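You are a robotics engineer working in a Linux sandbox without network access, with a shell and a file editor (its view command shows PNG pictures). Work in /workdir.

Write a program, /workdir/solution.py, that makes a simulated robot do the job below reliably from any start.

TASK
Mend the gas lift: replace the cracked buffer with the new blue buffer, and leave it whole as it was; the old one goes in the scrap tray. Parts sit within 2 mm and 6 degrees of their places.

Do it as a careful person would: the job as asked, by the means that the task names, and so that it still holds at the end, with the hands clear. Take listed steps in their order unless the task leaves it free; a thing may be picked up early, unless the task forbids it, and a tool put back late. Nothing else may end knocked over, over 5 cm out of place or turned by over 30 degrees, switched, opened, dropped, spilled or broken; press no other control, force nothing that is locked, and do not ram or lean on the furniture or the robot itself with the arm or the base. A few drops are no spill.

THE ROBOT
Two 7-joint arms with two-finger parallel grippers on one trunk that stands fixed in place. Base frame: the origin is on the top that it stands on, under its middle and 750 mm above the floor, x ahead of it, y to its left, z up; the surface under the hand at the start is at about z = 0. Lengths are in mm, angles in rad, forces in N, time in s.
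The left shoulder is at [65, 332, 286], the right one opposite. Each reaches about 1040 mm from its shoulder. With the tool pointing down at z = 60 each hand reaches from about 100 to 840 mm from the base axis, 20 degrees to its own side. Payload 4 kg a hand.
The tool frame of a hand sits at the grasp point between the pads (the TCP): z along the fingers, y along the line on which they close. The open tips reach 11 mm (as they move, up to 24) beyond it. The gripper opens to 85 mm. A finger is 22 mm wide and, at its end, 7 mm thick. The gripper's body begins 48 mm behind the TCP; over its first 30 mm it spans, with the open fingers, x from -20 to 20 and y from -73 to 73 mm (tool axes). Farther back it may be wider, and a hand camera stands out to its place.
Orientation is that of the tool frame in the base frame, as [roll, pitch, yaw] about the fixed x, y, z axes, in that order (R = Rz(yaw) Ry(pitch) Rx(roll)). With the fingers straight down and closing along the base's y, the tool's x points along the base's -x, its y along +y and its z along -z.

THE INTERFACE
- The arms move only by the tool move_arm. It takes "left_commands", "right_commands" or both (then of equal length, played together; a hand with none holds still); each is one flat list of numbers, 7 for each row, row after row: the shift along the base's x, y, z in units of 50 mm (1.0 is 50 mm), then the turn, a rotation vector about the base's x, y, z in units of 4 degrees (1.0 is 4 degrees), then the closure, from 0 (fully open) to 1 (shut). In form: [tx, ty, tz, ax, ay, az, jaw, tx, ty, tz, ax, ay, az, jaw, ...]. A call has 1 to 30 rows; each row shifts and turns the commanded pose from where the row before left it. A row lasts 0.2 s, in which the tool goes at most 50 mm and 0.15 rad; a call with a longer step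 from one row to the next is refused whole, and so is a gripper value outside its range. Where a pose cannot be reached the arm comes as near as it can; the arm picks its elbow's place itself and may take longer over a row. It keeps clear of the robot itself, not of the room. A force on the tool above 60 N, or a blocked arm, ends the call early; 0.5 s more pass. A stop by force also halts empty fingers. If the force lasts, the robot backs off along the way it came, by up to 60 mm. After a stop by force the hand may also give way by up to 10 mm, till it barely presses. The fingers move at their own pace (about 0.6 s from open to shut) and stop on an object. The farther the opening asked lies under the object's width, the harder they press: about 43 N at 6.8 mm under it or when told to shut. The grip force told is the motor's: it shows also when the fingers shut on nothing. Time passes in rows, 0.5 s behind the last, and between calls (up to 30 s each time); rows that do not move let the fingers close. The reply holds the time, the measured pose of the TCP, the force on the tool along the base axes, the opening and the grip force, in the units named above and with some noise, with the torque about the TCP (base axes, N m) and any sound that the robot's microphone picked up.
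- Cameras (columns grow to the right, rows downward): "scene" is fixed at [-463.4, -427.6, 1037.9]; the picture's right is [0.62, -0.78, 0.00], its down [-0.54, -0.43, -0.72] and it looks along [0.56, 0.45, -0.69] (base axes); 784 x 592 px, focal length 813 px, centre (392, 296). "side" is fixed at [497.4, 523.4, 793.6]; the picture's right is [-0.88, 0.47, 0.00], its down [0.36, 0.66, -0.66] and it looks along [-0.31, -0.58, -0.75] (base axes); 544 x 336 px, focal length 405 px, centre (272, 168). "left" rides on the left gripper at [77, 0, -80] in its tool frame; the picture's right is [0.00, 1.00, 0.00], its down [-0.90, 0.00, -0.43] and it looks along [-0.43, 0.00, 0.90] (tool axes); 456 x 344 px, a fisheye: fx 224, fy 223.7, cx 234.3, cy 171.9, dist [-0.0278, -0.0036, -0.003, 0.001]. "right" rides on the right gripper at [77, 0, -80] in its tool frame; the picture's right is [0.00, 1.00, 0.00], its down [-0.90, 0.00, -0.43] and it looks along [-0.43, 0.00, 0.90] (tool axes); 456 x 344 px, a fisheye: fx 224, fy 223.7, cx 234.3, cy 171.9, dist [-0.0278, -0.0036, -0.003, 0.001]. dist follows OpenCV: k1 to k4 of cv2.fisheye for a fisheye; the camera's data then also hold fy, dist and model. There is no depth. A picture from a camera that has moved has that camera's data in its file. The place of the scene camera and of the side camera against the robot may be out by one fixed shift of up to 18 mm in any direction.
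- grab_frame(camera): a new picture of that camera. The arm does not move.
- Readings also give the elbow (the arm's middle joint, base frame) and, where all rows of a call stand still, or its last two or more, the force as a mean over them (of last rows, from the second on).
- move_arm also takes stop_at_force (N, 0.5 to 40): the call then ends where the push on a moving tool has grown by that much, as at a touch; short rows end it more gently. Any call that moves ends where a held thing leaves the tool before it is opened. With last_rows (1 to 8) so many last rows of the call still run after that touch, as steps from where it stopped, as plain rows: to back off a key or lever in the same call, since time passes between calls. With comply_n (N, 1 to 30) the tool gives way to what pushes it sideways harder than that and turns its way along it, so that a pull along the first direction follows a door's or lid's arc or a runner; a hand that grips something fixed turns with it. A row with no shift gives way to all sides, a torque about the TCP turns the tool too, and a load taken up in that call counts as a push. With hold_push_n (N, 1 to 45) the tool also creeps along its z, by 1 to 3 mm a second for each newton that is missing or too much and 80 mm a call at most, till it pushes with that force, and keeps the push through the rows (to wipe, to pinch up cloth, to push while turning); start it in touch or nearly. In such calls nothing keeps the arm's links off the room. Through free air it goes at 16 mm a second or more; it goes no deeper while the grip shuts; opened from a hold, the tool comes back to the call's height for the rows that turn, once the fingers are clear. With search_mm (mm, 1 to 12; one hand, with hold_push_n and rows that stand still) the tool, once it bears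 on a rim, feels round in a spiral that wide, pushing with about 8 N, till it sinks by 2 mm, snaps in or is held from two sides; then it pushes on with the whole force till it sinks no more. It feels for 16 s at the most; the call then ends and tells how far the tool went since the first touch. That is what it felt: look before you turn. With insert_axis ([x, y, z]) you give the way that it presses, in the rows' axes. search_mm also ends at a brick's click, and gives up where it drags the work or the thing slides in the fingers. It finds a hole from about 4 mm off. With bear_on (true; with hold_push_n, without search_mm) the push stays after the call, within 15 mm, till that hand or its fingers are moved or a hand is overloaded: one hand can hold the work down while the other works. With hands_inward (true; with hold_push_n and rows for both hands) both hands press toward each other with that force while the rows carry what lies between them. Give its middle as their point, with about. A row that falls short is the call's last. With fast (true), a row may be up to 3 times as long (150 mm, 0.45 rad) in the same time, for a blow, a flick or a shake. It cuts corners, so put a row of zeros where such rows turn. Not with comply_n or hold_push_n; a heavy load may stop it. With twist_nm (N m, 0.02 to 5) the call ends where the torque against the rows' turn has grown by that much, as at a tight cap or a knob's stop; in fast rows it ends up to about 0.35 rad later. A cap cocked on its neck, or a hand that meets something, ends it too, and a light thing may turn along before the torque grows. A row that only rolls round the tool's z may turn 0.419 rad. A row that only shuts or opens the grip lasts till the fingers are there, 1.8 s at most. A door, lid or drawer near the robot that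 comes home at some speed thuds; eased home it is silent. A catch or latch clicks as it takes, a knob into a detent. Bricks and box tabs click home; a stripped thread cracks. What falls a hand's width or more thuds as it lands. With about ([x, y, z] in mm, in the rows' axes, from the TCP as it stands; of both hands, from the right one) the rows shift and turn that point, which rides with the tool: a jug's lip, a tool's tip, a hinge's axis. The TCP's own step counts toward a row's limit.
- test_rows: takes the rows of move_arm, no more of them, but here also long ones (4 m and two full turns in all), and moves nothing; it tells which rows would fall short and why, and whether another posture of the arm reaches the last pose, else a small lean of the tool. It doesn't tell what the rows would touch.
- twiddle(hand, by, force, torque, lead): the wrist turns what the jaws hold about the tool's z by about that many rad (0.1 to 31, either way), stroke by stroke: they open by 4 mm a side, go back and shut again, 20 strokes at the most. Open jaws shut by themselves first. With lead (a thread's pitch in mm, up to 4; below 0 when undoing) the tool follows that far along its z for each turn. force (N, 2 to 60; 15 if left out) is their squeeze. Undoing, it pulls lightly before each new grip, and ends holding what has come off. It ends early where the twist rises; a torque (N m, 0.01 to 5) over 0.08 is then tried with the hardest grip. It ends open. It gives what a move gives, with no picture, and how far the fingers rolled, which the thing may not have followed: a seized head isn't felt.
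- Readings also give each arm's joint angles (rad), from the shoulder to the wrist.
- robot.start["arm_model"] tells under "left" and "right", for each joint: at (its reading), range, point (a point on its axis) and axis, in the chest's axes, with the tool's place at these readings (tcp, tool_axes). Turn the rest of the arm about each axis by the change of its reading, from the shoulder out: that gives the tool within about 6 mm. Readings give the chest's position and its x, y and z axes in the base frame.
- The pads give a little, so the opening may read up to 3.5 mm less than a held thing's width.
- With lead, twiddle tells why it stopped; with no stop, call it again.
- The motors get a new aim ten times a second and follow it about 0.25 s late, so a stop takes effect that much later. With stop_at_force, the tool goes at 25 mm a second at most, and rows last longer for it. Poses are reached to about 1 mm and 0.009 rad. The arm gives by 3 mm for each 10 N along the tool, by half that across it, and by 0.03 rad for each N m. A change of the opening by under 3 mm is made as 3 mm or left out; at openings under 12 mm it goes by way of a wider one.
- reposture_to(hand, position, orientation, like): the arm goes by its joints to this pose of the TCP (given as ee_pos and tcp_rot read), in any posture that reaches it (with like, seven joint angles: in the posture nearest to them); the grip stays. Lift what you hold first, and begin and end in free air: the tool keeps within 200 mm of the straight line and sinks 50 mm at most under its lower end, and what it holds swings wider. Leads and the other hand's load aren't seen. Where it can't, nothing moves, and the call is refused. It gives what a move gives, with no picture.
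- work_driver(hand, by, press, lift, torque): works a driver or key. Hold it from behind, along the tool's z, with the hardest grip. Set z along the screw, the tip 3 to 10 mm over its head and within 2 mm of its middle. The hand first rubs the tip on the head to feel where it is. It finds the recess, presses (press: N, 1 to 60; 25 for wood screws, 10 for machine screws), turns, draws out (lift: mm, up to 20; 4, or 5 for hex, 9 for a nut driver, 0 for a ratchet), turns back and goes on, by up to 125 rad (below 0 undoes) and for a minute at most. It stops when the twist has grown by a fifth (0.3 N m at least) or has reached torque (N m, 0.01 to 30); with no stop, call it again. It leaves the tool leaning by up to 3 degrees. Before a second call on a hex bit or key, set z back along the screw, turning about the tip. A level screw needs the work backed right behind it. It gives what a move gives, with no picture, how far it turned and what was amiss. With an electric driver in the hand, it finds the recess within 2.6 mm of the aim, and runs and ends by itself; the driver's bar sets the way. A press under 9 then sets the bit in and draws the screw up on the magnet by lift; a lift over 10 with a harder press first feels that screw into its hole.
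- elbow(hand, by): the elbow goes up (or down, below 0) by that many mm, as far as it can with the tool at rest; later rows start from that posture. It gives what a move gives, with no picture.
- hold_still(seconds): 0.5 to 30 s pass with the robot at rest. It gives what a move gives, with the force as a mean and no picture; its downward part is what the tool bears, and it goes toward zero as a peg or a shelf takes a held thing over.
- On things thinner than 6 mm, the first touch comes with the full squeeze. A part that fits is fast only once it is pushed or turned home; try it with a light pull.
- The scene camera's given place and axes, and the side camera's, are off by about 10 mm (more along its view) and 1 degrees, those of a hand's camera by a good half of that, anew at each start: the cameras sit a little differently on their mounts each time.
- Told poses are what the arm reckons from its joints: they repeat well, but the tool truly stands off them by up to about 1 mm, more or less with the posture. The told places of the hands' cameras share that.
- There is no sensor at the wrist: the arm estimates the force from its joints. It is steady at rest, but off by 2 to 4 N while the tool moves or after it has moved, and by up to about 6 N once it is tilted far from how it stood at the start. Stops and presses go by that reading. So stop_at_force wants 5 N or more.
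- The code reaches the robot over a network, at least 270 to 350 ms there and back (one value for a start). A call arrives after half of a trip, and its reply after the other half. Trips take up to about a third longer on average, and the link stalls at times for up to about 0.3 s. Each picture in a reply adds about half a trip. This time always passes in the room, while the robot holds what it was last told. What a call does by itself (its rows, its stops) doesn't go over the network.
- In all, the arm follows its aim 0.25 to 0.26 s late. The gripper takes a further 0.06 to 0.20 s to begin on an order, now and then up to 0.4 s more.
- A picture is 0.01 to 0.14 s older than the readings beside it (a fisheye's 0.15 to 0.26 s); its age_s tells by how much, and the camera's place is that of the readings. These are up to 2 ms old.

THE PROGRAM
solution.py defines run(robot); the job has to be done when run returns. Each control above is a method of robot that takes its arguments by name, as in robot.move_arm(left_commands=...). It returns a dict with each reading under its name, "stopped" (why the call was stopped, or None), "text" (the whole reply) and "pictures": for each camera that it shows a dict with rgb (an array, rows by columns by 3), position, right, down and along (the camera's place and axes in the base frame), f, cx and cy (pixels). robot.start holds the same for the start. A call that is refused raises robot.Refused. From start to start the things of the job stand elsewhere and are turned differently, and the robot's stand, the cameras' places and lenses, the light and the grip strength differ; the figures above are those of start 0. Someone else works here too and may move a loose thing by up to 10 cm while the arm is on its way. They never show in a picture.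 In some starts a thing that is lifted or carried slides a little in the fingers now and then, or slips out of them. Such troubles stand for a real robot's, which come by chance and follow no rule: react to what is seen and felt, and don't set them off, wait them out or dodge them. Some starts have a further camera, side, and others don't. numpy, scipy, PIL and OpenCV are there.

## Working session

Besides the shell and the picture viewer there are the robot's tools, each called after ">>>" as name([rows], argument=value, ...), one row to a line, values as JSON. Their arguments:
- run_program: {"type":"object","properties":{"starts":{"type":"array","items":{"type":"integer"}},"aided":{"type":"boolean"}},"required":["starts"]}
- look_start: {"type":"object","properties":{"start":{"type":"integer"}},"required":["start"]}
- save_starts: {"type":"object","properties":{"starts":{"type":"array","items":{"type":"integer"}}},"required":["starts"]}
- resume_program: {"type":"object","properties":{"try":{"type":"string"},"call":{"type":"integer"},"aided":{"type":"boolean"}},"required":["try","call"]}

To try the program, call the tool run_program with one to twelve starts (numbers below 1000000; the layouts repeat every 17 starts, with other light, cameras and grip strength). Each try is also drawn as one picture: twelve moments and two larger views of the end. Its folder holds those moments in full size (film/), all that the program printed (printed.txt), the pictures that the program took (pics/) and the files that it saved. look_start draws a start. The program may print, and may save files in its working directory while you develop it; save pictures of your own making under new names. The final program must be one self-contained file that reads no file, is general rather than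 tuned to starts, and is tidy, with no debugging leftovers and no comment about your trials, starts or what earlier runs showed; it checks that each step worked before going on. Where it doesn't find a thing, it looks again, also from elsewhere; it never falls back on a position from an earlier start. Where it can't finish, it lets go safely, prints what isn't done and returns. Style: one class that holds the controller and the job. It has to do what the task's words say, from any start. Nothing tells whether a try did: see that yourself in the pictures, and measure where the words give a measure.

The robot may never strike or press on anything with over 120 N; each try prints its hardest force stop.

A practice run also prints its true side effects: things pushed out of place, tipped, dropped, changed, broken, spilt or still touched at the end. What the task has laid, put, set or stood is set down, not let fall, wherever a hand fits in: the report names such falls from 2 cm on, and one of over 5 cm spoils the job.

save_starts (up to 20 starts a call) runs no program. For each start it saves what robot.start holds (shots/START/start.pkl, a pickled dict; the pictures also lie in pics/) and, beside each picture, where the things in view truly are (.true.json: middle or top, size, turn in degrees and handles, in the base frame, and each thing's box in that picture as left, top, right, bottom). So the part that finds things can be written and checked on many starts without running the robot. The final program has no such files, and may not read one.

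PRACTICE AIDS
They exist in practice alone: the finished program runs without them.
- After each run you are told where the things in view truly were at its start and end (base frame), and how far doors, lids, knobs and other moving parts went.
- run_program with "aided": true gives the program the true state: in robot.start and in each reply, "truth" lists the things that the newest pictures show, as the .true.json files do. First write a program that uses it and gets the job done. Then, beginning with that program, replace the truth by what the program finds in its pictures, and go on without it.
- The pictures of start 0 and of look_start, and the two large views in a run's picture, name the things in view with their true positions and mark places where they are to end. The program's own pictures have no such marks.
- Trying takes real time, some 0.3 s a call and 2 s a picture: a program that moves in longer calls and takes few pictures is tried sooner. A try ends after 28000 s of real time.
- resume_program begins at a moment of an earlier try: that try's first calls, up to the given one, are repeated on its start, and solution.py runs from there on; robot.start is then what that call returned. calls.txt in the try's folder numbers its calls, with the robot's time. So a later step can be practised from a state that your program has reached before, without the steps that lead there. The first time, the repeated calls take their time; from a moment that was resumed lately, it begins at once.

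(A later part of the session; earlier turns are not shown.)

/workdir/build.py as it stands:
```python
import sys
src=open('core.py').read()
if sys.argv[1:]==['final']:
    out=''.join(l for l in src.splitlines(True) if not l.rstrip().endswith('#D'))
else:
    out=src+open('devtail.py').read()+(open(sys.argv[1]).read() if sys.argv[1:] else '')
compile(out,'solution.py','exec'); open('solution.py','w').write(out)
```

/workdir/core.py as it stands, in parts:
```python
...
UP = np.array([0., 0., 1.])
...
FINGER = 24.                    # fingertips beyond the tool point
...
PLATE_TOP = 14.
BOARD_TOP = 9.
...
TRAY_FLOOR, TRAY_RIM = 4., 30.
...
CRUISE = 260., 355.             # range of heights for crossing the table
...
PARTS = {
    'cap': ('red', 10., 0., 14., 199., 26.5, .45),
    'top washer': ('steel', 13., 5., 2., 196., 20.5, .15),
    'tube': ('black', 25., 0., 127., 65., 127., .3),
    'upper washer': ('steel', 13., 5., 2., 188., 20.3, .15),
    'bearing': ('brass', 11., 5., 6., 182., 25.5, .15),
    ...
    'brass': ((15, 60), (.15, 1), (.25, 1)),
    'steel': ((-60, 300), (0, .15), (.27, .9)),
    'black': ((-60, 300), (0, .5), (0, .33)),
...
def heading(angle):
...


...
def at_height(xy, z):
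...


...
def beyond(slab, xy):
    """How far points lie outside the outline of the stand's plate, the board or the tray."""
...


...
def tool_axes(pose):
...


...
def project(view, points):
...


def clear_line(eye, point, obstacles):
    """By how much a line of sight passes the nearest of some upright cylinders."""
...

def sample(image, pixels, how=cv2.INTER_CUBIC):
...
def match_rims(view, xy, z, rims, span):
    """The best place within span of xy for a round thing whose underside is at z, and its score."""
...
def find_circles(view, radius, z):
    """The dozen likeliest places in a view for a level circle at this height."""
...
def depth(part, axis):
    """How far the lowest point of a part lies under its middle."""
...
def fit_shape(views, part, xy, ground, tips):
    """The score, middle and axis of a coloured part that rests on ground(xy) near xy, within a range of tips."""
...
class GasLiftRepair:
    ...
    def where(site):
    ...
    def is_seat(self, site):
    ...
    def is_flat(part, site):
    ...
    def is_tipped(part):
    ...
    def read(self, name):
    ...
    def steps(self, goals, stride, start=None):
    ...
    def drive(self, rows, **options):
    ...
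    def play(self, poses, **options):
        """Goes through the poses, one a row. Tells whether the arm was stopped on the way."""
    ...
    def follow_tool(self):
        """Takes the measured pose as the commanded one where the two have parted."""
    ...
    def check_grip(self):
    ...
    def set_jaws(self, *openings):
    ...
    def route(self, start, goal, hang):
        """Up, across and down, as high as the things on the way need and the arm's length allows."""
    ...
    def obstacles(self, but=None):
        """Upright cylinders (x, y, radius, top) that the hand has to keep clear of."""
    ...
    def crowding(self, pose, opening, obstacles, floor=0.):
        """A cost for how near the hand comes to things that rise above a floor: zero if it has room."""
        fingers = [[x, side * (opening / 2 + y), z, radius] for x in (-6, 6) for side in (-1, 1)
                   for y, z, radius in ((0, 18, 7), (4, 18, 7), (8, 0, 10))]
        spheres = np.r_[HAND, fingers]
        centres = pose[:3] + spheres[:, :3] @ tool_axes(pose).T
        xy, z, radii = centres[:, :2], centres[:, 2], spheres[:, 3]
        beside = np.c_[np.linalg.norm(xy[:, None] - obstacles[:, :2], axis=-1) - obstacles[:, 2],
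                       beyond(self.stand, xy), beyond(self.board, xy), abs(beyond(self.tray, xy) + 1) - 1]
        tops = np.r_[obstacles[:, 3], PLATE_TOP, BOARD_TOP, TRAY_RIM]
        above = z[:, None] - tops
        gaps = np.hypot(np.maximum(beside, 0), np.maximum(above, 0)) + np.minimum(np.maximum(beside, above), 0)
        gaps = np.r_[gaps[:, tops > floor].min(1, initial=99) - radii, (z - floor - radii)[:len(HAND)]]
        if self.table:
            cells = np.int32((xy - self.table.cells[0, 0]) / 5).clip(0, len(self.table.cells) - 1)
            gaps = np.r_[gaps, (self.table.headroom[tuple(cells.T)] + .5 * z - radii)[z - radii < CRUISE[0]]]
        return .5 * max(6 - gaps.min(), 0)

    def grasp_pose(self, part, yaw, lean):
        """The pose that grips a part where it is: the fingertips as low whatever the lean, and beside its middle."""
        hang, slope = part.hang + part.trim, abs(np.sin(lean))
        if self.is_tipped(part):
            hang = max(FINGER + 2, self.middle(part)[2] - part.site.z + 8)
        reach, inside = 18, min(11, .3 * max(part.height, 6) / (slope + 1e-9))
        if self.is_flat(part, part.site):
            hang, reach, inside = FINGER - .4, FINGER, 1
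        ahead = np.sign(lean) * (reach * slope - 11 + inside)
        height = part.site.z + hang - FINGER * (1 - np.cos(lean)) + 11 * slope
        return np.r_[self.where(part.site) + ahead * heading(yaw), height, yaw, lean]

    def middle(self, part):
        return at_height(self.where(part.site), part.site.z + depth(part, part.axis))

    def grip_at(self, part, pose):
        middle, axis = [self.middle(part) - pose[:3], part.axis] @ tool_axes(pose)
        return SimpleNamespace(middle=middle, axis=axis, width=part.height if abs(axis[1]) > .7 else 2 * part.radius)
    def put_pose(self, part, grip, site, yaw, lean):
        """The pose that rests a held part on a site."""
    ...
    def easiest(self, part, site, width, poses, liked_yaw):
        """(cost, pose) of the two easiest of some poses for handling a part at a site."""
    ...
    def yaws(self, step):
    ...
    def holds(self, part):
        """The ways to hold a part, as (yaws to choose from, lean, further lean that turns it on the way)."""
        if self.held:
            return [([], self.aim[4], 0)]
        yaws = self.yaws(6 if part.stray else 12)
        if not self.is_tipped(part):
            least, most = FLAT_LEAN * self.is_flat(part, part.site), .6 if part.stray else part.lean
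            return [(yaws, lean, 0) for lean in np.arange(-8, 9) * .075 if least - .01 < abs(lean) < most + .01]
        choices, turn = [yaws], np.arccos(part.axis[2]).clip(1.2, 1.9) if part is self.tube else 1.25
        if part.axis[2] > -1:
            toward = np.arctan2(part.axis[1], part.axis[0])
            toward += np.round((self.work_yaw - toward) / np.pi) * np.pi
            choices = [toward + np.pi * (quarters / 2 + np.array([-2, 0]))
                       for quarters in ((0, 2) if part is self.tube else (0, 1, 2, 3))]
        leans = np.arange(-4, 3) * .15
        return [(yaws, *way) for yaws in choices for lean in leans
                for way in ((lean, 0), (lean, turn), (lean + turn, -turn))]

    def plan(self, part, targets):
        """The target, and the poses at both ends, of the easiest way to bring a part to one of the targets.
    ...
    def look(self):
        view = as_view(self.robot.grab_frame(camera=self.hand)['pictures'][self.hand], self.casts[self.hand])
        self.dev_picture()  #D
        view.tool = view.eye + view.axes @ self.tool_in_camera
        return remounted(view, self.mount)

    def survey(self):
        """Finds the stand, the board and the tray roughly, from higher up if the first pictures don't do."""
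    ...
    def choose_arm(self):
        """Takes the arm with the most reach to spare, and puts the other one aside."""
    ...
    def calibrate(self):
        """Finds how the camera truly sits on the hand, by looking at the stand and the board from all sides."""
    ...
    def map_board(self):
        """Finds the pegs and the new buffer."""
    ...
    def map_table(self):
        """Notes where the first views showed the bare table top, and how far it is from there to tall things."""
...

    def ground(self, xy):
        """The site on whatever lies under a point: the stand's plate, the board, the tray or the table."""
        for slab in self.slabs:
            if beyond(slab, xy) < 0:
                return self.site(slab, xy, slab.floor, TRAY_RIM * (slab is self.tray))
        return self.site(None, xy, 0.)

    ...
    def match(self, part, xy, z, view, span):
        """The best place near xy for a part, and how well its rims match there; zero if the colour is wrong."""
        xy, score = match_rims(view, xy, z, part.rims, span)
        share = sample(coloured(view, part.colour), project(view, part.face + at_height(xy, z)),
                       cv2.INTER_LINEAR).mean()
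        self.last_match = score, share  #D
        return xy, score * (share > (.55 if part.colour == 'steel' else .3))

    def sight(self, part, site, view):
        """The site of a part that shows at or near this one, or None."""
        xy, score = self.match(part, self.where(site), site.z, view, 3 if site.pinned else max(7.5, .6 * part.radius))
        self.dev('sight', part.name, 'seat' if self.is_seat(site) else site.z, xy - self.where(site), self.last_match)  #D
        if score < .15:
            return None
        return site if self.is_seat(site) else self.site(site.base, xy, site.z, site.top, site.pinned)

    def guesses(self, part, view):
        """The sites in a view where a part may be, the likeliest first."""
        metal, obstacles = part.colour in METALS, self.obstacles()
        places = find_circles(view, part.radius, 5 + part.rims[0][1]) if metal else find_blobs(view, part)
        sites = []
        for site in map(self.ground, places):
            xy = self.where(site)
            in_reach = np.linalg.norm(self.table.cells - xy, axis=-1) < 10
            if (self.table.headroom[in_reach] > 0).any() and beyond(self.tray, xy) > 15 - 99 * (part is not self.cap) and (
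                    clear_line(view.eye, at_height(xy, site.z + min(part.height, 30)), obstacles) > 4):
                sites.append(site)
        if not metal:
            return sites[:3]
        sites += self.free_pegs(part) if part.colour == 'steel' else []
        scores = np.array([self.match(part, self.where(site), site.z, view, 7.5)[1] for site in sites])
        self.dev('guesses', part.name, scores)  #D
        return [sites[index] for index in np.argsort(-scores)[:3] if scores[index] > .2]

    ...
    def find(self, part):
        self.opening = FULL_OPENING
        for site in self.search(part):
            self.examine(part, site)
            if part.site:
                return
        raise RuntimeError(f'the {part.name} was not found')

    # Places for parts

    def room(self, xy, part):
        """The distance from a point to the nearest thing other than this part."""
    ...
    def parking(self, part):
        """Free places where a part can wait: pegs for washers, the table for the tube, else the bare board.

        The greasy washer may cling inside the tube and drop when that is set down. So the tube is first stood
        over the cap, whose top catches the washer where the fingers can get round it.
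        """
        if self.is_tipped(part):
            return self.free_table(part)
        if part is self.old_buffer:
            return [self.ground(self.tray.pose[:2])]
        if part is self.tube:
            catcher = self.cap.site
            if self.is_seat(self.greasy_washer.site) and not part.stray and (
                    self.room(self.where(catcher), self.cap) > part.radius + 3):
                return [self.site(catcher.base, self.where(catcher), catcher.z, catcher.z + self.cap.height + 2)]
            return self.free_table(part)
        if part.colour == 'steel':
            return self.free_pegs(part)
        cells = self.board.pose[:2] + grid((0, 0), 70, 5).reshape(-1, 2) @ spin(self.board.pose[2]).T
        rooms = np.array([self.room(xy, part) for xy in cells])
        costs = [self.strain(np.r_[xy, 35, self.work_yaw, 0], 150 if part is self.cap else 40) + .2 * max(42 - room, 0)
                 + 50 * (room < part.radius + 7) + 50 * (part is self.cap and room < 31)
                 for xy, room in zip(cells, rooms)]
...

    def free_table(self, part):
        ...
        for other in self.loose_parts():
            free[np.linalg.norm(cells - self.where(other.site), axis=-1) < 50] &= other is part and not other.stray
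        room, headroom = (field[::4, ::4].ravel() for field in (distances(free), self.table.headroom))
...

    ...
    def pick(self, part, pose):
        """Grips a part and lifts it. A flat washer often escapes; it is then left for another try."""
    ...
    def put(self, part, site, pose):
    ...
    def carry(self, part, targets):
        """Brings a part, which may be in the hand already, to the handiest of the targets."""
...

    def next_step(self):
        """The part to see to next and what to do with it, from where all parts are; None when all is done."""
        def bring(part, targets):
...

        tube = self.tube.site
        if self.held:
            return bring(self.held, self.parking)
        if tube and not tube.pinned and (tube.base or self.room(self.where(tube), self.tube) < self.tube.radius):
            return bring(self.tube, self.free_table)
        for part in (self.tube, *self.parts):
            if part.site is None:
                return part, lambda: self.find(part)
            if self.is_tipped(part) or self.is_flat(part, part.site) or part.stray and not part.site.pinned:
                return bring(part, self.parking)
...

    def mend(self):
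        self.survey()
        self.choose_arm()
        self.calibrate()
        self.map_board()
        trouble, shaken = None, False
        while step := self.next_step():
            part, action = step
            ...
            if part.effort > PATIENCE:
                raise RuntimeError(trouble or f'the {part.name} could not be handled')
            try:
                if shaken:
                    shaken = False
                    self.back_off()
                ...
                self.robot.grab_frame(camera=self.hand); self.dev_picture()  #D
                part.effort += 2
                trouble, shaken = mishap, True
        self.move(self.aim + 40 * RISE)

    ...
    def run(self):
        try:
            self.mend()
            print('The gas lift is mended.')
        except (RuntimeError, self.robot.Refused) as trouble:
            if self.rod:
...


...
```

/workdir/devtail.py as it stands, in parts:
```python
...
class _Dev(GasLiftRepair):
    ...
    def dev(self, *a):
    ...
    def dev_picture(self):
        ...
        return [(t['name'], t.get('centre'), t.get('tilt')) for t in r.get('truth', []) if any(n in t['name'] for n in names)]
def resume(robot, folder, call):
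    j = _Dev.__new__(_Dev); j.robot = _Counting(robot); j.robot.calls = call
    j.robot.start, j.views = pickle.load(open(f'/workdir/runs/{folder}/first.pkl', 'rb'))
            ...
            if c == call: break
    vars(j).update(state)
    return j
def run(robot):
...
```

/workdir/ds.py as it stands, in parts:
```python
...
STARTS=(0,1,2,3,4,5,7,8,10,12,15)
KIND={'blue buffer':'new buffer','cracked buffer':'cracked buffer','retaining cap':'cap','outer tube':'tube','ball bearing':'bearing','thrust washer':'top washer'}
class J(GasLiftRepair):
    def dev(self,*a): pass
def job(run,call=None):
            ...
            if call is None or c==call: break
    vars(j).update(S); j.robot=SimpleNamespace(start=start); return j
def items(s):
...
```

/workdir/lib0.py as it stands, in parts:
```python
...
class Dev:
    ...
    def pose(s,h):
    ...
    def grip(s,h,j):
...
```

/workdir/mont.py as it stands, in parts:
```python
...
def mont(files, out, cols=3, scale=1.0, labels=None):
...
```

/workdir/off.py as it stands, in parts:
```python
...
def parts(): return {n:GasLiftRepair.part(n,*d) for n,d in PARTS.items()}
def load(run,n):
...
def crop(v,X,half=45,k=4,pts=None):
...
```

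```bash
cd /workdir && cat > edlib.py <<'E'
s=open('core.py').read()
def rep(a,b):
    global s
    assert s.count(a)==1,(s.count(a),a)
    s=s.replace(a,b)
def between(a,b,new):
    global s
    i=s.index(a); k=s.index(b,i)
    s=s[:i]+new+s[k:]
def save():
    open('core.py','w').write(s)
E
cat > ed2.py <<'E'
from edlib import *
rep('''            cells = np.int32((xy - self.table.cells[0, 0]) / 5).clip(0, len(self.table.cells) - 1)
            gaps = np.r_[gaps, (self.table.headroom[tuple(cells.T)] + .5 * z - radii)[z - radii < CRUISE[0]]]
''','''            gaps = np.r_[gaps, (self.headroom(xy) + .5 * z - radii)[z - radii < CRUISE[0]]]
''')
rep('''    def ground(self, xy):
''','''    def headroom(self, points):
        pixels = (np.reshape(points, (1, -1, 2)) - self.table.cells[0, 0])[..., ::-1] / 5
        return sample(self.table.headroom, pixels, cv2.INTER_LINEAR)[0]

    def ground(self, xy):
''')
between("            in_reach = ","        if not metal:",'''            clear = clear_line(view.eye, at_height(xy, site.z + min(part.height, 30)), obstacles)
            if clear > 4 and self.headroom(xy) > 0 and (part.colour != self.tray.colour or beyond(self.tray, xy) > 15):
                sites.append(site)
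''')
between("    def grasp_pose(","    def middle(",'''    def grasp_pose(self, part, yaw, lean):
        """The pose that grips a part where it is. The fingers' low corner is as low whatever the lean."""
        site, slope = part.site, abs(np.sin(lean)) + 1e-9
        if self.is_tipped(part):
            waist = max(depth(part, part.axis), 10)
            inside = min(11, (waist - 2 - 4 * np.cos(lean)) / slope)
            behind = min(13, (waist - 2 - inside * slope) / np.cos(lean))
            offset = tool_axes([0, 0, 0, yaw, lean]) @ [np.sign(lean) * (inside - 11), 0, FINGER - behind]
            return np.r_[at_height(self.where(site), site.z + waist) - offset, yaw, lean]
        hang, reach, inside = part.hang + part.trim, 18, min(11, .3 * max(part.height, 6) / slope)
        if self.is_flat(part, site):
            hang, reach, inside = FINGER - .4, FINGER, 1
        ahead = np.sign(lean) * (reach * slope - 11 + inside)
        height = site.z + hang - FINGER * (1 - np.cos(lean)) + 11 * slope
        return np.r_[self.where(site) + ahead * heading(yaw), height, yaw, lean]

''')
rep("other is part and not other.stray","other is part and self.is_tipped(part)")
rep('''            if self.is_seat(self.greasy_washer.site) and not part.stray and (
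''','''            if self.is_seat(self.greasy_washer.site) and catcher and (
''')
rep('''            if part.site:
                return
        raise RuntimeError(f'the {part.name} was not found')
''','''            if part.site:
                part.stray &= not part.site.pinned
                return
        raise RuntimeError(f'the {part.name} was not found')
''')
rep('''        tube = self.tube.site
        if self.held:
            return bring(self.held, self.parking)
        if tube and not tube.pinned and (tube.base or self.room(self.where(tube), self.tube) < self.tube.radius):
            return bring(self.tube, self.free_table)
''','''        if self.held:
            return bring(self.held, self.parking)
        if self.tube_hides(self.greasy_washer):
            return bring(self.tube, self.free_table)
''')
rep("part.stray and not part.site.pinned:","part.stray:")
rep('''    def next_step(self):
''','''    def tube_hides(self, part):
        """Whether the tube has been stood over the place where a lost part is expected."""
        tube = self.tube.site
        return tube and not tube.pinned and part.site is None and (
            np.linalg.norm(self.where(tube) - self.where(part.leads[0])) < self.tube.radius)

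    def next_step(self):
''')
rep("raise RuntimeError(trouble or f'the {part.name} could not be handled')","raise RuntimeError(f'all tries with the {part.name} have failed')")
rep('''                part.effort += 2
                trouble, shaken = mishap, True
''','''                print(f'Trying again because {mishap}.')
                part.effort += 2
                part.stray |= part is self.held
                shaken = True
''')
rep("trouble, shaken = None, False","shaken = False")
save()
E
python3 ed2.py && python3 build.py
cat >> devtail.py <<'E'
def upgrade(j):
    """Bring a state pickled by an older version up to date."""
    j.slabs = j.stand, j.board, j.tray
    for slab, floor in zip(j.slabs, (PLATE_TOP, BOARD_TOP, TRAY_FLOOR)): slab.floor = floor
    j.random = np.random.default_rng(0); j.grip = getattr(j, 'grip', None)
    for p in j.parts:
        for k, v in dict(axis=UP, stray=False, effort=0, bore=PARTS[p.name][2]).items(): vars(p).setdefault(k, v)
    if not getattr(j, 'table', None): j.map_table()
    return j
E
python3 - <<'E'
s=open('/workdir/ds.py').read()
s=s.replace("j.robot=SimpleNamespace(start=start); return j","j.robot=SimpleNamespace(start=start); return upgrade(j)")
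s=s.replace("class J(","src=open('devtail.py').read(); exec(src[src.index('def upgrade'):])\nclass J(")
open('/workdir/ds.py','w').write(s)
E
cat > t15.py <<'E'
from ds import *
import time
for s in STARTS:
    run,far,I=items(s); j=job(run); V=[load(run,p) for p in far]
    for part in (j.cap,j.parts[1],j.tube,j.parts[4],j.old_buffer,j.new_buffer):
        T=[t for t,_ in I if KIND[t['name']]==part.name and t['centre'][2]>-5]
        out=[];t0=time.time(); hit=np.zeros(len(T),int); false=[]
        for v in V:
            G=j.guesses(part,v); o=''
            for g in G:
                d=[np.linalg.norm(j.where(g)-t['centre'][:2]) for t in T]
                if d and min(d)<max(7,part.height/3): o+='T'; hit[np.argmin(d)]+=1
                else:
                    o+='.'
                    if all(np.linalg.norm(j.where(g)-f)>10 for f in false): false.append(j.where(g))
            out.append(o or '-')
        print(s,part.name[:7].ljust(7),' '.join(out).ljust(36),'false',len(false),'missed',[(np.round(t['centre']).tolist(),t['tilt']) for t,h in zip(T,hit) if h==0])
E
python3 t15.py
```

```text
0 cap     T T - T. - T - T T                   false 1 missed []
0 top was - T - TT - - . TT TT                 false 1 missed [([335.0, 187.0, 1.0], 180)]
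0 tube    T.. . T. T.. T.. T. T .T. .T         false 11 missed []
0 bearing .T. . .T .. .. .T .. T -             false 4 missed []
0 cracked T.. . T T T T T .. ...               false 5 missed []
0 new buf T T . - T T T T -                    false 1 missed []
1 cap     T T T . - T T T T                    false 1 missed []
1 top was - - - T - - - . -                    false 1 missed [([327.0, -82.0, 189.0], 0)]
1 tube    ... ... ... ... .. ... ... ... ..    false 22 missed [([327.0, -84.0, 149.0], 2)]
1 bearing . . . - - . . . .                    false 1 missed []
1 cracked .. .. ... - ... ... ... .. -         false 8 missed []
1 new buf T T . T - . - T T                    false 1 missed []
2 cap     - - T - T . -                        false 1 missed []
2 top was - - - - - - -                        false 0 missed [([192.0, 81.0, 10.0], 0), ([549.0, 420.0, 1.0], 0), ([585.0, 363.0, 1.0], 0)]
2 tube    .. . T T . T ...                     false 7 missed []
2 bearing .. . .. .. . . -                     false 2 missed []
2 cracked T - T T T T .                        false 1 missed []
2 new buf - T - - - - -                        false 0 missed []
3 cap     T T - T - - - T T                    false 0 missed []
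3 top was - T - TT - - - T T                   false 0 missed [([424.0, 31.0, 1.0], 180)]
3 tube    .T T. T. T.. T - - .. ..             false 9 missed []
3 bearing ... .. . - . . ... .. .              false 4 missed [([238.0, -223.0, 12.0], 0)]
3 cracked T T T - T T T T. -                   false 1 missed []
3 new buf T T - T - . T T T                    false 1 missed []
4 cap     T T - - . - - T T                    false 1 missed []
4 top was T TT - T - - T TT T                  false 0 missed []
4 tube    ... T. . . ... ... . T. .T.          false 15 missed []
4 bearing T. T.. . - . . .T .T. T..            false 2 missed []
4 cracked T.. T T - T T T . T                  false 3 missed []
4 new buf T. T T T - - T T. T.                 false 3 missed []
5 cap     . T - . - T - - T                    false 1 missed []
5 top was - - - - - . - - -                    false 1 missed [([287.0, -8.0, 10.0], 0), ([330.0, -61.0, 10.0], 0)]
5 tube    . .T .T T. . T.. .. .. T             false 9 missed []
5 bearing ... ..T ... ..T ... ..T .. ..T ..T   false 4 missed []
5 cracked T. T.. T.. T.. T.. T. - - T..        false 5 missed []
5 new buf . T - . - T - - T.                   false 2 missed []
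7 cap     T T - T . - T T T                    false 1 missed []
7 top was TT TT - TT - . T. TT TT              false 2 missed [([294.0, -256.0, 181.0], 0)]
7 tube    ... ... ... ... ... ... . - ..       false 17 missed []
7 bearing T. T - T - - T T. T.                 false 2 missed []
7 cracked ... ... - .. - . ... . .             false 8 missed [([294.0, -257.0, 171.0], 0)]
7 new buf T T. - T.. - - T T T..               false 2 missed []
8 cap     T T T T T T T T T                    false 0 missed []
8 top was T TT T T T T. T T T                  false 1 missed [([348.0, 111.0, 181.0], 0)]
8 tube    T.. T T .. T.. T. T TT T..           false 9 missed []
8 bearing T T. - T - - T .T T                  false 2 missed []
8 cracked ... .. . .. . . . .. ..              false 7 missed [([348.0, 111.0, 171.0], 0)]
8 new buf T T - T . - T T. T                   false 2 missed []
10 cap     T T - T - T - T T                    false 0 missed []
10 top was T T - T T - T T. T                   false 1 missed []
10 tube    T.. T. T.. T.. T T . T. T.           false 10 missed []
10 bearing ..T .T . - . ..T .. .T .T            false 3 missed []
10 cracked .. - T. T.. T.. T.. .. .. -          false 7 missed []
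10 new buf T T - T - - - T T                    false 0 missed []
12 cap     T T T T - - T T                      false 0 missed []
12 top was TT TT. T TT - - - TT                 false 1 missed []
12 tube    T.. T. .. ... ... . T. T             false 12 missed []
12 bearing T. T T. T . . T. T                   false 2 missed []
12 cracked T.. . T.. . T T.. T.. .              false 5 missed []
12 new buf T T.. T T.. - - T T..                false 3 missed []
15 cap     . T - .. - - - - T                   false 2 missed []
15 top was - T T T - T T T -                    false 0 missed [([336.0, 33.0, 15.0], 0)]
15 tube    T.. T T ... ... T T. T.. ...         false 14 missed []
15 bearing - - - T - - T T T                    false 0 missed []
15 cracked T. T. T.. . ... T.. T T. .           false 5 missed []
15 new buf - T. - T - - - T. T.                 false 2 missed []
```

```bash
cd /workdir && cat > t16.py <<'E'
from ds import *
ims=[];lab=[]
for s,c,name in ((0,(335,187,1),1),(2,(192,81,10),1),(2,(549,420,1),1),(2,(585,363,1),1),(3,(424,31,1),1),(3,(238,-223,12),4),(5,(287,-8,10),1),(5,(330,-61,10),1),(15,(336,33,15),1)):
    run,far,I=items(s); j=job(run); V=[load(run,p) for p in far]; part=j.parts[name]; c=np.array(c,float)
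    V=sorted(V,key=lambda v:np.linalg.norm(project(v,c)-(228,120)))[:4]
    for v in V:
        site=j.ground(c[:2]); j.match(part,c[:2],site.z,v,7.5); C=find_circles(v,part.radius,5+part.rims[0][1]); d=np.linalg.norm(C-c[:2],axis=1)
        ims.append(crop(v,c,20,4)); lab.append('%d %.2f %.2f r%d c%.0f'%(s,*j.last_match,d.argmin() if d.min()<7 else -1,clear_line(v.eye,c,j.obstacles())))
mont(ims,'v/a.png',8,1,lab)
E
python3 t16.py
```

```text
(no output)
```

View /workdir/v/a.png

```text
read_image /workdir/v/a.png failed: ret.returncode=1, ret.stderr=b'convert: the picture is 1280x7290 pixels; each side may be at most 4096\n'
```

```bash
cd /workdir && sed -i 's/ims.append(crop(v,c,20,4));/ims.append(crop(v,c,20,4)[:160,:160] if (project(v,c)>0).all() else np.zeros((160,160,3),np.uint8));/' t16.py && python3 t16.py
```

```text
(no output)
```

View /workdir/v/a.png

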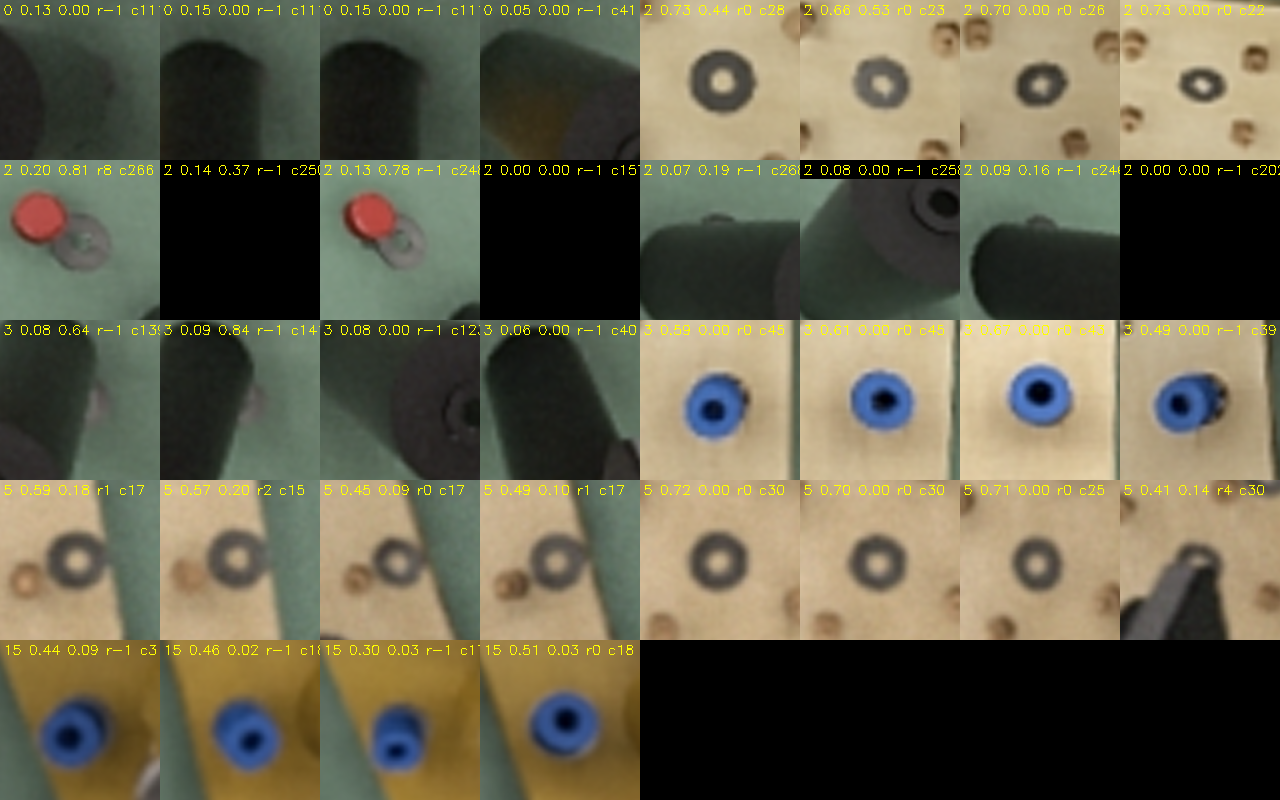

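```bash
cd /workdir && cat > t17.py <<'E'
from ds import *
def hsv(v,part,c):
    px=project(v,part.face+c); 
    if not((px>5).all() and (px[...,0]<450).all() and (px[...,1]<195).all()): return None
    a=sample(cv2.GaussianBlur(v.rgb/255,(0,0),.7),px,cv2.INTER_LINEAR); h=cv2.cvtColor(a,cv2.COLOR_RGB2HSV).reshape(-1,3); return np.percentile(h[:,1],60),np.percentile(h[:,2],40),np.percentile(h[:,2],60)
for s in STARTS:
    run,far,I=items(s); j=job(run); V=[load(run,p) for p in far]; part=j.parts[1]
    for t,ps in I:
        c=np.array(t['centre'])
        if t['name']!='thrust washer' or c[2]>100 or c[2]<0: continue
        c[2]-=1; out=[]
        for tag,vs in (('far',V),('near',[load(run,p) for p in ps])):
            R=[]
            for v in vs:
                if hsv(v,part,c) is None: continue
                xy,sc=match_rims(v,c[:2],c[2],part.rims,3)
                if sc>.25: R.append((sc,*hsv(v,part,at_height(xy,c[2]))))
            if R: R=np.array(R); out.append(f'{tag} n{len(R)} sc {R[:,0].min():.2f}-{R[:,0].max():.2f} S {R[:,1].min():.2f}-{R[:,1].max():.2f} V {R[:,2].min():.2f}-{R[:,3].max():.2f}')
        print(s,c[2],t['tilt'],' | '.join(out))
E
python3 t17.py
```

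```text
0 14.0 0 far n6 sc 0.34-0.62 S 0.04-0.17 V 0.45-0.68
0 0.0 180 far n1 sc 0.59-0.59 S 0.04-0.04 V 0.51-0.52 | near n2 sc 0.32-0.48 S 0.07-0.08 V 0.42-0.49
0 0.0 180 
1 9.0 0 far n7 sc 0.40-0.70 S 0.11-0.26 V 0.28-0.53
2 9.0 0 far n2 sc 0.66-0.73 S 0.16-0.17 V 0.31-0.43 | near n2 sc 0.45-0.66 S 0.04-0.08 V 0.35-0.60
2 0.0 0 
2 0.0 0 
3 18.0 0 far n7 sc 0.29-0.57 S 0.09-0.19 V 0.48-0.66 | near n2 sc 0.37-0.46 S 0.09-0.10 V 0.44-0.52
3 9.0 0 far n8 sc 0.28-0.69 S 0.11-0.28 V 0.34-0.69
3 0.0 180 
4 11.0 180 far n5 sc 0.28-0.34 S 0.10-0.19 V 0.37-0.47
4 9.0 0 far n5 sc 0.36-0.42 S 0.13-0.17 V 0.37-0.44 | near n2 sc 0.32-0.41 S 0.07-0.08 V 0.45-0.48
5 9.0 0 far n7 sc 0.37-0.59 S 0.19-0.28 V 0.34-0.40
5 9.0 0 far n5 sc 0.69-0.72 S 0.22-0.28 V 0.34-0.43
7 0.0 180 far n6 sc 0.41-0.67 S 0.06-0.08 V 0.29-0.66 | near n1 sc 0.44-0.44 S 0.09-0.09 V 0.34-0.36
7 14.0 0 far n5 sc 0.43-0.48 S 0.13-0.16 V 0.42-0.50
8 0.0 180 far n4 sc 0.37-0.61 S 0.02-0.08 V 0.33-0.86
8 9.0 0 far n8 sc 0.48-0.72 S 0.06-0.27 V 0.33-0.87
10 9.0 180 far n8 sc 0.42-0.72 S 0.15-0.28 V 0.30-0.54
10 5.0 155 far n8 sc 0.36-0.72 S 0.03-0.09 V 0.43-0.98 | near n2 sc 0.33-0.42 S 0.06-0.09 V 0.52-0.58
12 0.0 0 far n4 sc 0.27-0.37 S 0.05-0.08 V 0.29-0.51
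12 0.0 0 far n2 sc 0.29-0.34 S 0.06-0.06 V 0.39-0.47
12 18.0 0 far n6 sc 0.29-0.56 S 0.10-0.19 V 0.46-0.61
15 14.0 0 far n6 sc 0.30-0.51 S 0.43-0.62 V 0.31-0.50 | near n1 sc 0.35-0.35 S 0.67-0.67 V 0.35-0.38
15 0.0 0 far n5 sc 0.45-0.68 S 0.02-0.08 V 0.26-0.66
```

```bash
cd /workdir && cat > ed3.py <<'E'
from edlib import *
rep("'steel': ((-60, 300), (0, .15), (.27, .9)),","'steel': ((-60, 300), (0, .17), (.22, 1)),")
rep('''how well its rims match there; zero if the colour is wrong."""''','''how well its rims match there, and whether the colour is right."""''')
rep("return xy, score * (share > (.55 if part.colour == 'steel' else .3))","return xy, score, share > (.55 if part.colour == 'steel' else .3)")
rep("        xy, score = self.match(part, self.where(site), site.z, view, 3 if site.pinned else max(7.5, .6 * part.radius))\n",
"        span = 3 if site.pinned else max(7.5, .6 * part.radius)\n        xy, score, in_colour = self.match(part, self.where(site), site.z, view, span)\n")
rep("        if score < .15:\n","        if score < .15 or not in_colour:\n")
rep('''        scores = np.array([self.match(part, self.where(site), site.z, view, 7.5)[1] for site in sites])
''','''        matches = [self.match(part, self.where(site), site.z, view, 3 if site.pinned else 7.5) for site in sites]
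        scores = np.array([score * (1 if in_colour else .5) for _, score, in_colour in matches])
''')
save()
E
python3 ed3.py; cat > t18.py <<'E'
from ds import *
import core
R={}
for s in STARTS:
    run,far,I=items(s); j=job(run); V=[load(run,p) for p in far]
    for part in (j.cap,j.tube,j.old_buffer,j.new_buffer):
        T=[t for t,_ in I if KIND[t['name']]==part.name and t['centre'][2]>-5]
        others=[t for t,_ in I if KIND[t['name']]!=part.name]
        for v in V[:5]:
            for g in j.guesses(part,v):
                xy=j.where(g); d=[np.linalg.norm(xy-t['centre'][:2]) for t in T]; true=bool(d and min(d)<max(9,part.height/2))
                if not true and any(np.linalg.norm(xy-t['centre'][:2])<(70 if 'tube' in t['name'] else 20) for t in others): continue
                sc=max(fit_shape([v],part,xy,j.floors,tips)[0] for tips in ((0,0),(1.4,1.57)))
                R.setdefault((part.name,true),[]).append(sc)
for k in sorted(R): print(k,len(R[k]),np.percentile(R[k],[0,10,25,50,75,90,100]))
E
time python3 t18.py
```

```text
('cap', False) 5 [0.23 0.24 0.26 0.28 0.32 0.34 0.35]
('cap', True) 34 [0.26 0.27 0.29 0.33 0.41 0.46 0.48]
('cracked buffer', False) 28 [0.12 0.14 0.16 0.19 0.21 0.26 0.3 ]
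('cracked buffer', True) 30 [0.22 0.28 0.31 0.37 0.45 0.5  0.53]
('new buffer', False) 14 [0.06 0.16 0.19 0.2  0.25 0.3  0.32]
('new buffer', True) 30 [0.23 0.26 0.29 0.33 0.38 0.43 0.46]
('tube', False) 86 [0.18 0.23 0.25 0.28 0.32 0.36 0.75]
('tube', True) 34 [0.28 0.37 0.43 0.59 0.64 0.71 0.82]
real	1m19.054s
user	1m11.783s
sys	0m7.398s
```

```bash
cd /workdir && cat > ed4.py <<'E'
from edlib import *
rep('''    def mend(self):
        self.survey()
        self.choose_arm()
        self.calibrate()
        self.map_board()
        shaken = False
''','''    def prepare(self):
        self.survey()
        self.choose_arm()
        self.calibrate()
        self.map_board()

    def mend(self):
        shaken = False
''')
rep('''        try:
            self.mend()
''','''        try:
            self.prepare()
            self.mend()
''')
rep("        self.dev_picture()  #D\n        view.tool","        self.dev_picture()  #D\n        view.tool")
save()
E
python3 ed4.py
cat > pdrop.py <<'E'
NAMES={'new buffer':'blue buffer','cracked buffer':'cracked buffer','cap':'retaining cap','tube':'outer tube','bearing':'ball bearing'}
class _Spy(_Counting):
    truth=()
    def __getattr__(self,name):
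        def call(**kw):
            self.calls+=1; r=getattr(self.inner,name)(**kw)
            if name=='grab_frame': self.truth=r.get('truth',[])
            return r
        return call
class _Drop(_Dev):
    drop=None; until=None
    def spy(self):
        c=self.robot.calls; st=self.robot.start; self.robot=_Spy(self.robot.inner); self.robot.calls=c; self.robot.start=st
    def told(self,part): return [(np.round(t['centre'],1).tolist(),t['tilt']) for t in self.robot.truth if t['name']==NAMES.get(part.name,'thrust washer')]
    def examine(self,part,site):
        super().examine(part,site)
        self.dev('EXAM',part.name,self.where(site),'->',*((self.middle(part),part.axis) if part.site else (None,)),'TRUE',self.told(part))
    def wants_drop(self,part): return False
    def travel(self,goal,gently=False):
        if self.held and self.wants_drop(self.held):
            way=self.steps(self.route(self.aim,goal,self.hang),35)+[goal]*3
            k=int(self.random.uniform(.1,.8)*len(way)); way=way[:k+5]
            if len(way)>30: self.play(way[:-30]); k-=len(way)-30; way=way[-30:]
            rows=self.rows(way)
            for r in rows[max(k-1,0):]: r[6]=1-(self.grip.width+12)/85
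            self.drive(rows+[[0]*6+self.rows([self.aim])[0][6:]]*0); self.aim=way[-1].copy(); self.axes=tool_axes(self.aim); self.follow_tool()
            self.set_jaws(*[self.opening]*5); self.dev('DROP',self.held.name,way[min(k+1,len(way)-1)]); self.check_grip()
        super().travel(goal,gently)
    def next_step(self):
        if self.until and self.until(): return None
        return super().next_step()
    def settled(self): return not self.held and all(p.site and not p.stray and not self.is_tipped(p) and not self.is_flat(p,p.site) for p in self.parts)
E
cat pdrop.py > p9.py; cat >> p9.py <<'E'
def run(robot):
    j=_Drop(robot); j.spy(); j.prepare(); j.random=np.random.default_rng(int(abs(j.stand.pose[0])*1000))
    j.until=j.settled
    j.carry(j.cap,j.parking(j.cap))
    for part,flip in ((j.cap,0),(j.new_buffer,0),(j.cap,1)):
        # lay it on its side by turning it
        holds=j.holds; j.holds=lambda p:[(j.yaws(12),-.45,0)]
        target,start,end=j.plan(part,j.free_table(part)); del j.holds
        j.pick(part,start); part.axis=np.array([1.,0,0])
        ends=[j.put_pose(part,j.grip,target,y,1.0) for y in j.yaws(12)]
        end=j.easiest(part,target,20,ends,j.work_yaw+j.random.uniform(-2,2))[0][1]
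        j.put(part,target,end); j.dev('LAID',part.name); part.leads=[]; part.axis=UP
        if flip:
            j.find(part); part.axis=-part.axis; j.carry(part,j.parking(part)); j.dev('FLIPPED')
        try: j.mend(); j.dev('RECOVERED',part.name,part.effort)
        except RuntimeError as e: j.dev('FAILED',e); return
        part.effort=0
E
python3 build.py p9.py
```

```text
(no output)
```

>>> run_program(starts=[0,3,12], aided=true)

```text
start 0: the program crashed; ended at 125 s after 69 calls; force stops 0; side effects: none; picture: runs/036_start0/film.png
truly, at the start (base frame, mm): gas lift stand middle [309.0, 57.0, 105.0], turned -92.0 degrees; blue buffer middle [189.0, -187.0, 18.0], turned 158.0 degrees; outer tube middle [309.0, 57.0, 130.0], turned -92.0 degrees; thrust washer middle [309.0, 57.0, 197.0], turned -92.0 degrees; retaining cap middle [309.0, 57.0, 206.0], turned -92.0 degrees; scrap top [188.0, 229.0, 4.0], turned -104.0 degrees; gas lift leaflet middle [530.0, -26.0, 133.0], turned -100.0 degrees; peg board middle [253.0, -142.0, 13.0], turned -89.0 degrees
truly, at the end (base frame, mm): gas lift stand middle [309.0, 57.0, 105.0], turned -92.0 degrees; blue buffer middle [189.0, -187.0, 18.0], turned 158.0 degrees; outer tube middle [309.0, 57.0, 130.0], turned -92.0 degrees; thrust washer middle [309.0, 57.0, 197.0], turned -92.0 degrees; retaining cap middle [169.0, 17.0, 10.0], turned -118.0 degrees; scrap top [188.0, 229.0, 4.0], turned -104.0 degrees; peg board middle [253.0, -142.0, 13.0], turned -89.0 degrees; scrap tray middle [188.0, 229.0, 15.0], turned -104.0 degrees; gas lift leaflet middle [530.0, -26.0, 133.0], turned -100.0 degrees; orange work t-shirt middle [133.0, 642.0, 44.0], its own corners (two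 of the hem, then the upper outer ends) [[141.0, 548.0, 3.0], [115.0, 652.0, 2.0], [261.0, 561.0, 12.0], [73.0, 573.0, 1.0]], the middle of its top edge [165.0, 752.0, 5.0], 12% lying open
Traceback (most recent call last):
  File "solution.py", line 1425, in run
    try: j.mend(); j.dev('RECOVERED',part.name,part.effort)
         ~~~~~~^^
  File "solution.py", line 1267, in mend
    while step := self.next_step():
                  ~~~~~~~~~~~~~~^^
  File "solution.py", line 1409, in next_step
    return super().next_step()
           ~~~~~~~~~~~~~~~~~^^
  File "solution.py", line 1353, in next_step
    self.dev_save(); step = super().next_step()
    ~~~~~~~~~~~~~^^
  File "solution.py", line 1351, in dev_save
    pickle.dump((self.robot.calls, {k: (dict(v) if k == 'reading' else v) for k, v in vars(self).items() if k not in ('robot', 'views', 'saved', 'n')}), o)
    ~~~~~~~~~~~^^^^^^^^^^^^^^^^^^^^^^^^^^^^^^^^^^^^^^^^^^^^^^^^^^^^^^^^^^^^^^^^^^^^^^^^^^^^^^^^^^^^^^^^^^^^^^^^^^^^^^^^^^^^^^^^^^^^^^^^^^^^^^^^^^^^^^^^^^^^
_pickle.PicklingError: Can't pickle <class '<run_path>._Drop'>: import of module '<run_path>' failed

start 3: the program crashed; ended at 127 s after 70 calls; force stops 0; side effects: none; picture: runs/036_start3/film.png
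truly, at the start (base frame, mm): gas lift stand middle [244.0, -93.0, 105.0], turned -74.0 degrees; blue buffer middle [225.0, -359.0, 18.0], turned 62.0 degrees; outer tube middle [244.0, -93.0, 130.0], turned -74.0 degrees; thrust washer middle [244.0, -93.0, 197.0], turned -74.0 degrees; retaining cap middle [244.0, -93.0, 206.0], turned -74.0 degrees; scrap top [256.0, 92.0, 4.0], turned -94.0 degrees; scrap tray middle [256.0, 92.0, 15.0], turned -94.0 degrees
truly, at the end (base frame, mm): gas lift stand middle [244.0, -93.0, 105.0], turned -74.0 degrees; blue buffer middle [225.0, -359.0, 18.0], turned 62.0 degrees; outer tube middle [244.0, -93.0, 130.0], turned -74.0 degrees; thrust washer middle [244.0, -93.0, 197.0], turned -74.0 degrees; retaining cap middle [405.0, 29.0, 10.0], turned -20.0 degrees; scrap top [256.0, 92.0, 4.0], turned -94.0 degrees; scrap tray middle [256.0, 92.0, 15.0], turned -94.0 degrees; gas lift leaflet middle [588.0, -176.0, 133.0], turned -97.0 degrees; peg board middle [295.0, -290.0, 13.0], turned -90.0 degrees
Traceback (most recent call last):
  File "solution.py", line 1425, in run
    try: j.mend(); j.dev('RECOVERED',part.name,part.effort)
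         ~~~~~~^^
  File "solution.py", line 1267, in mend
    while step := self.next_step():
                  ~~~~~~~~~~~~~~^^
  File "solution.py", line 1409, in next_step
    return super().next_step()
           ~~~~~~~~~~~~~~~~~^^
  File "solution.py", line 1353, in next_step
    self.dev_save(); step = super().next_step()
    ~~~~~~~~~~~~~^^
  File "solution.py", line 1351, in dev_save
    pickle.dump((self.robot.calls, {k: (dict(v) if k == 'reading' else v) for k, v in vars(self).items() if k not in ('robot', 'views', 'saved', 'n')}), o)
    ~~~~~~~~~~~^^^^^^^^^^^^^^^^^^^^^^^^^^^^^^^^^^^^^^^^^^^^^^^^^^^^^^^^^^^^^^^^^^^^^^^^^^^^^^^^^^^^^^^^^^^^^^^^^^^^^^^^^^^^^^^^^^^^^^^^^^^^^^^^^^^^^^^^^^^^
_pickle.PicklingError: Can't pickle <class '<run_path>._Drop'>: import of module '<run_path>' failed

start 12: the program crashed; ended at 121 s after 69 calls; force stops 0; side effects: none; picture: runs/036_start12/film.png
truly, at the start (base frame, mm): gas lift stand middle [297.0, -301.0, 105.0], turned -40.0 degrees; blue buffer middle [493.0, -527.0, 18.0], turned 5.0 degrees; outer tube middle [297.0, -301.0, 130.0], turned -40.0 degrees; thrust washer middle [297.0, -301.0, 197.0], turned -40.0 degrees; retaining cap middle [297.0, -301.0, 206.0], turned -40.0 degrees; scrap top [160.0, -211.0, 4.0], turned -47.0 degrees; gas lift leaflet middle [649.0, -149.0, 133.0], turned -43.0 degrees
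truly, at the end (base frame, mm): gas lift stand middle [297.0, -301.0, 105.0], turned -40.0 degrees; blue buffer middle [493.0, -527.0, 18.0], turned 5.0 degrees; outer tube middle [297.0, -301.0, 130.0], turned -40.0 degrees; thrust washer middle [297.0, -301.0, 197.0], turned -40.0 degrees; retaining cap middle [376.0, -620.0, 10.0], turned -27.0 degrees; scrap top [160.0, -211.0, 4.0], turned -47.0 degrees; peg board middle [460.0, -438.0, 13.0], turned -33.0 degrees; stool cover middle [709.0, -750.0, 22.0], its own corners [[610.0, -801.0, 1.0], [755.0, -813.0, 7.0], [739.0, -758.0, 60.0], [679.0, -590.0, 1.0]], 25% lying open
Traceback (most recent call last):
  File "solution.py", line 1425, in run
    try: j.mend(); j.dev('RECOVERED',part.name,part.effort)
         ~~~~~~^^
  File "solution.py", line 1267, in mend
    while step := self.next_step():
                  ~~~~~~~~~~~~~~^^
  File "solution.py", line 1409, in next_step
    return super().next_step()
           ~~~~~~~~~~~~~~~~~^^
  File "solution.py", line 1353, in next_step
    self.dev_save(); step = super().next_step()
    ~~~~~~~~~~~~~^^
  File "solution.py", line 1351, in dev_save
    pickle.dump((self.robot.calls, {k: (dict(v) if k == 'reading' else v) for k, v in vars(self).items() if k not in ('robot', 'views', 'saved', 'n')}), o)
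    ~~~~~~~~~~~^^^^^^^^^^^^^^^^^^^^^^^^^^^^^^^^^^^^^^^^^^^^^^^^^^^^^^^^^^^^^^^^^^^^^^^^^^^^^^^^^^^^^^^^^^^^^^^^^^^^^^^^^^^^^^^^^^^^^^^^^^^^^^^^^^^^^^^^^^^^
_pickle.PicklingError: Can't pickle <class '<run_path>._Drop'>: import of module '<run_path>' failed
```

```bash
cd /workdir && sed -i "s/('robot', 'views', 'saved', 'n')}/('robot', 'views', 'saved', 'n', 'until', 'holds', 'table')}/" devtail.py && python3 - <<'E'
s=open('devtail.py').read()
s=s.replace("    vars(j).update(state)\n    return j","    vars(j).update(state)\n    return upgrade(j)").replace("def resume(robot, folder, call):\n    j = _Dev.__new__(_Dev)","def resume(robot, folder, call, cls=None):\n    cls = cls or _Dev; j = cls.__new__(cls)")
open('devtail.py','w').write(s)
E
python3 build.py p9.py; wc -l core.py; grep -v "track\|peg \[" runs/036_start3/log.txt | cut -c1-220 | tail -22
```

```text
1316 core.py
0 c0 p0 arm left 56.30 -7.34
0 c1 p0 fold -2.10 2.10 [37.41 -493.36 440.00 -2.10 0.00]
40 c30 p7 calibration 7 0.93 [3.10 2.23 -5.97] [-1.94 -8.34 2.80] [243.15 -92.86 0.28 293.71 -290.24 -0.00 100.33 94.74 0.02 0.00]
40 c30 p7 rod offset [0.11 -0.22]
48 c34 p8 sight new buffer 9.00 [-0.35 -2.05] 0.69 0.99
48 c34 p8 sites [239.89 -219.95 324.79 -260.17 259.80 -255.00] 0.00
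48 c35 p8 plan cap 0.00 [243.51 -92.99 225.50 0.00 0.00] [239.89 -219.95 35.50 0.00 0.00]
54 c38 p9 sight cap seat [-0.35 0.00] 0.52 1.00
62 c41 p9 grip cap 19.20 24.80 [1.3, 2.0, 0.2] [-0.12 -0.88 0.50] [0.00 0.00]
66 c42 p9 TEXT heard: pop
66 c42 p9 lifted [0.1, 0.4, -0.2] [-0.06 0.61 0.30]
72 c46 p10 in hand cap -0.40 0.35 0.30 19.20
78 c48 p10 touch [0.40]
82 c51 p11 sight cap 9.00 [0.95 -1.10] 0.61 1.00
82 c51 p11 sites [403.35 27.19 403.35 -52.81 423.35 107.19] 0.81
82 c52 p11 plan cap 4.14 [235.87 -216.80 37.90 -0.63 -0.45] [396.86 27.19 28.90 0.00 -0.45]
88 c55 p12 sight cap 9.00 [-0.55 0.95] 0.50 0.91
96 c58 p12 grip cap 19.60 26.80 [0.4, 0.6, 0.4] [0.20 -0.46 0.00] [0.00 0.18]
100 c59 p12 lifted [-0.7, 2.1, 0.1] [-0.89 0.68 0.10]
120 c67 p13 touch [2.45]
122 c68 p13 touch [2.35]
127 c70 p13 LAID cap
```

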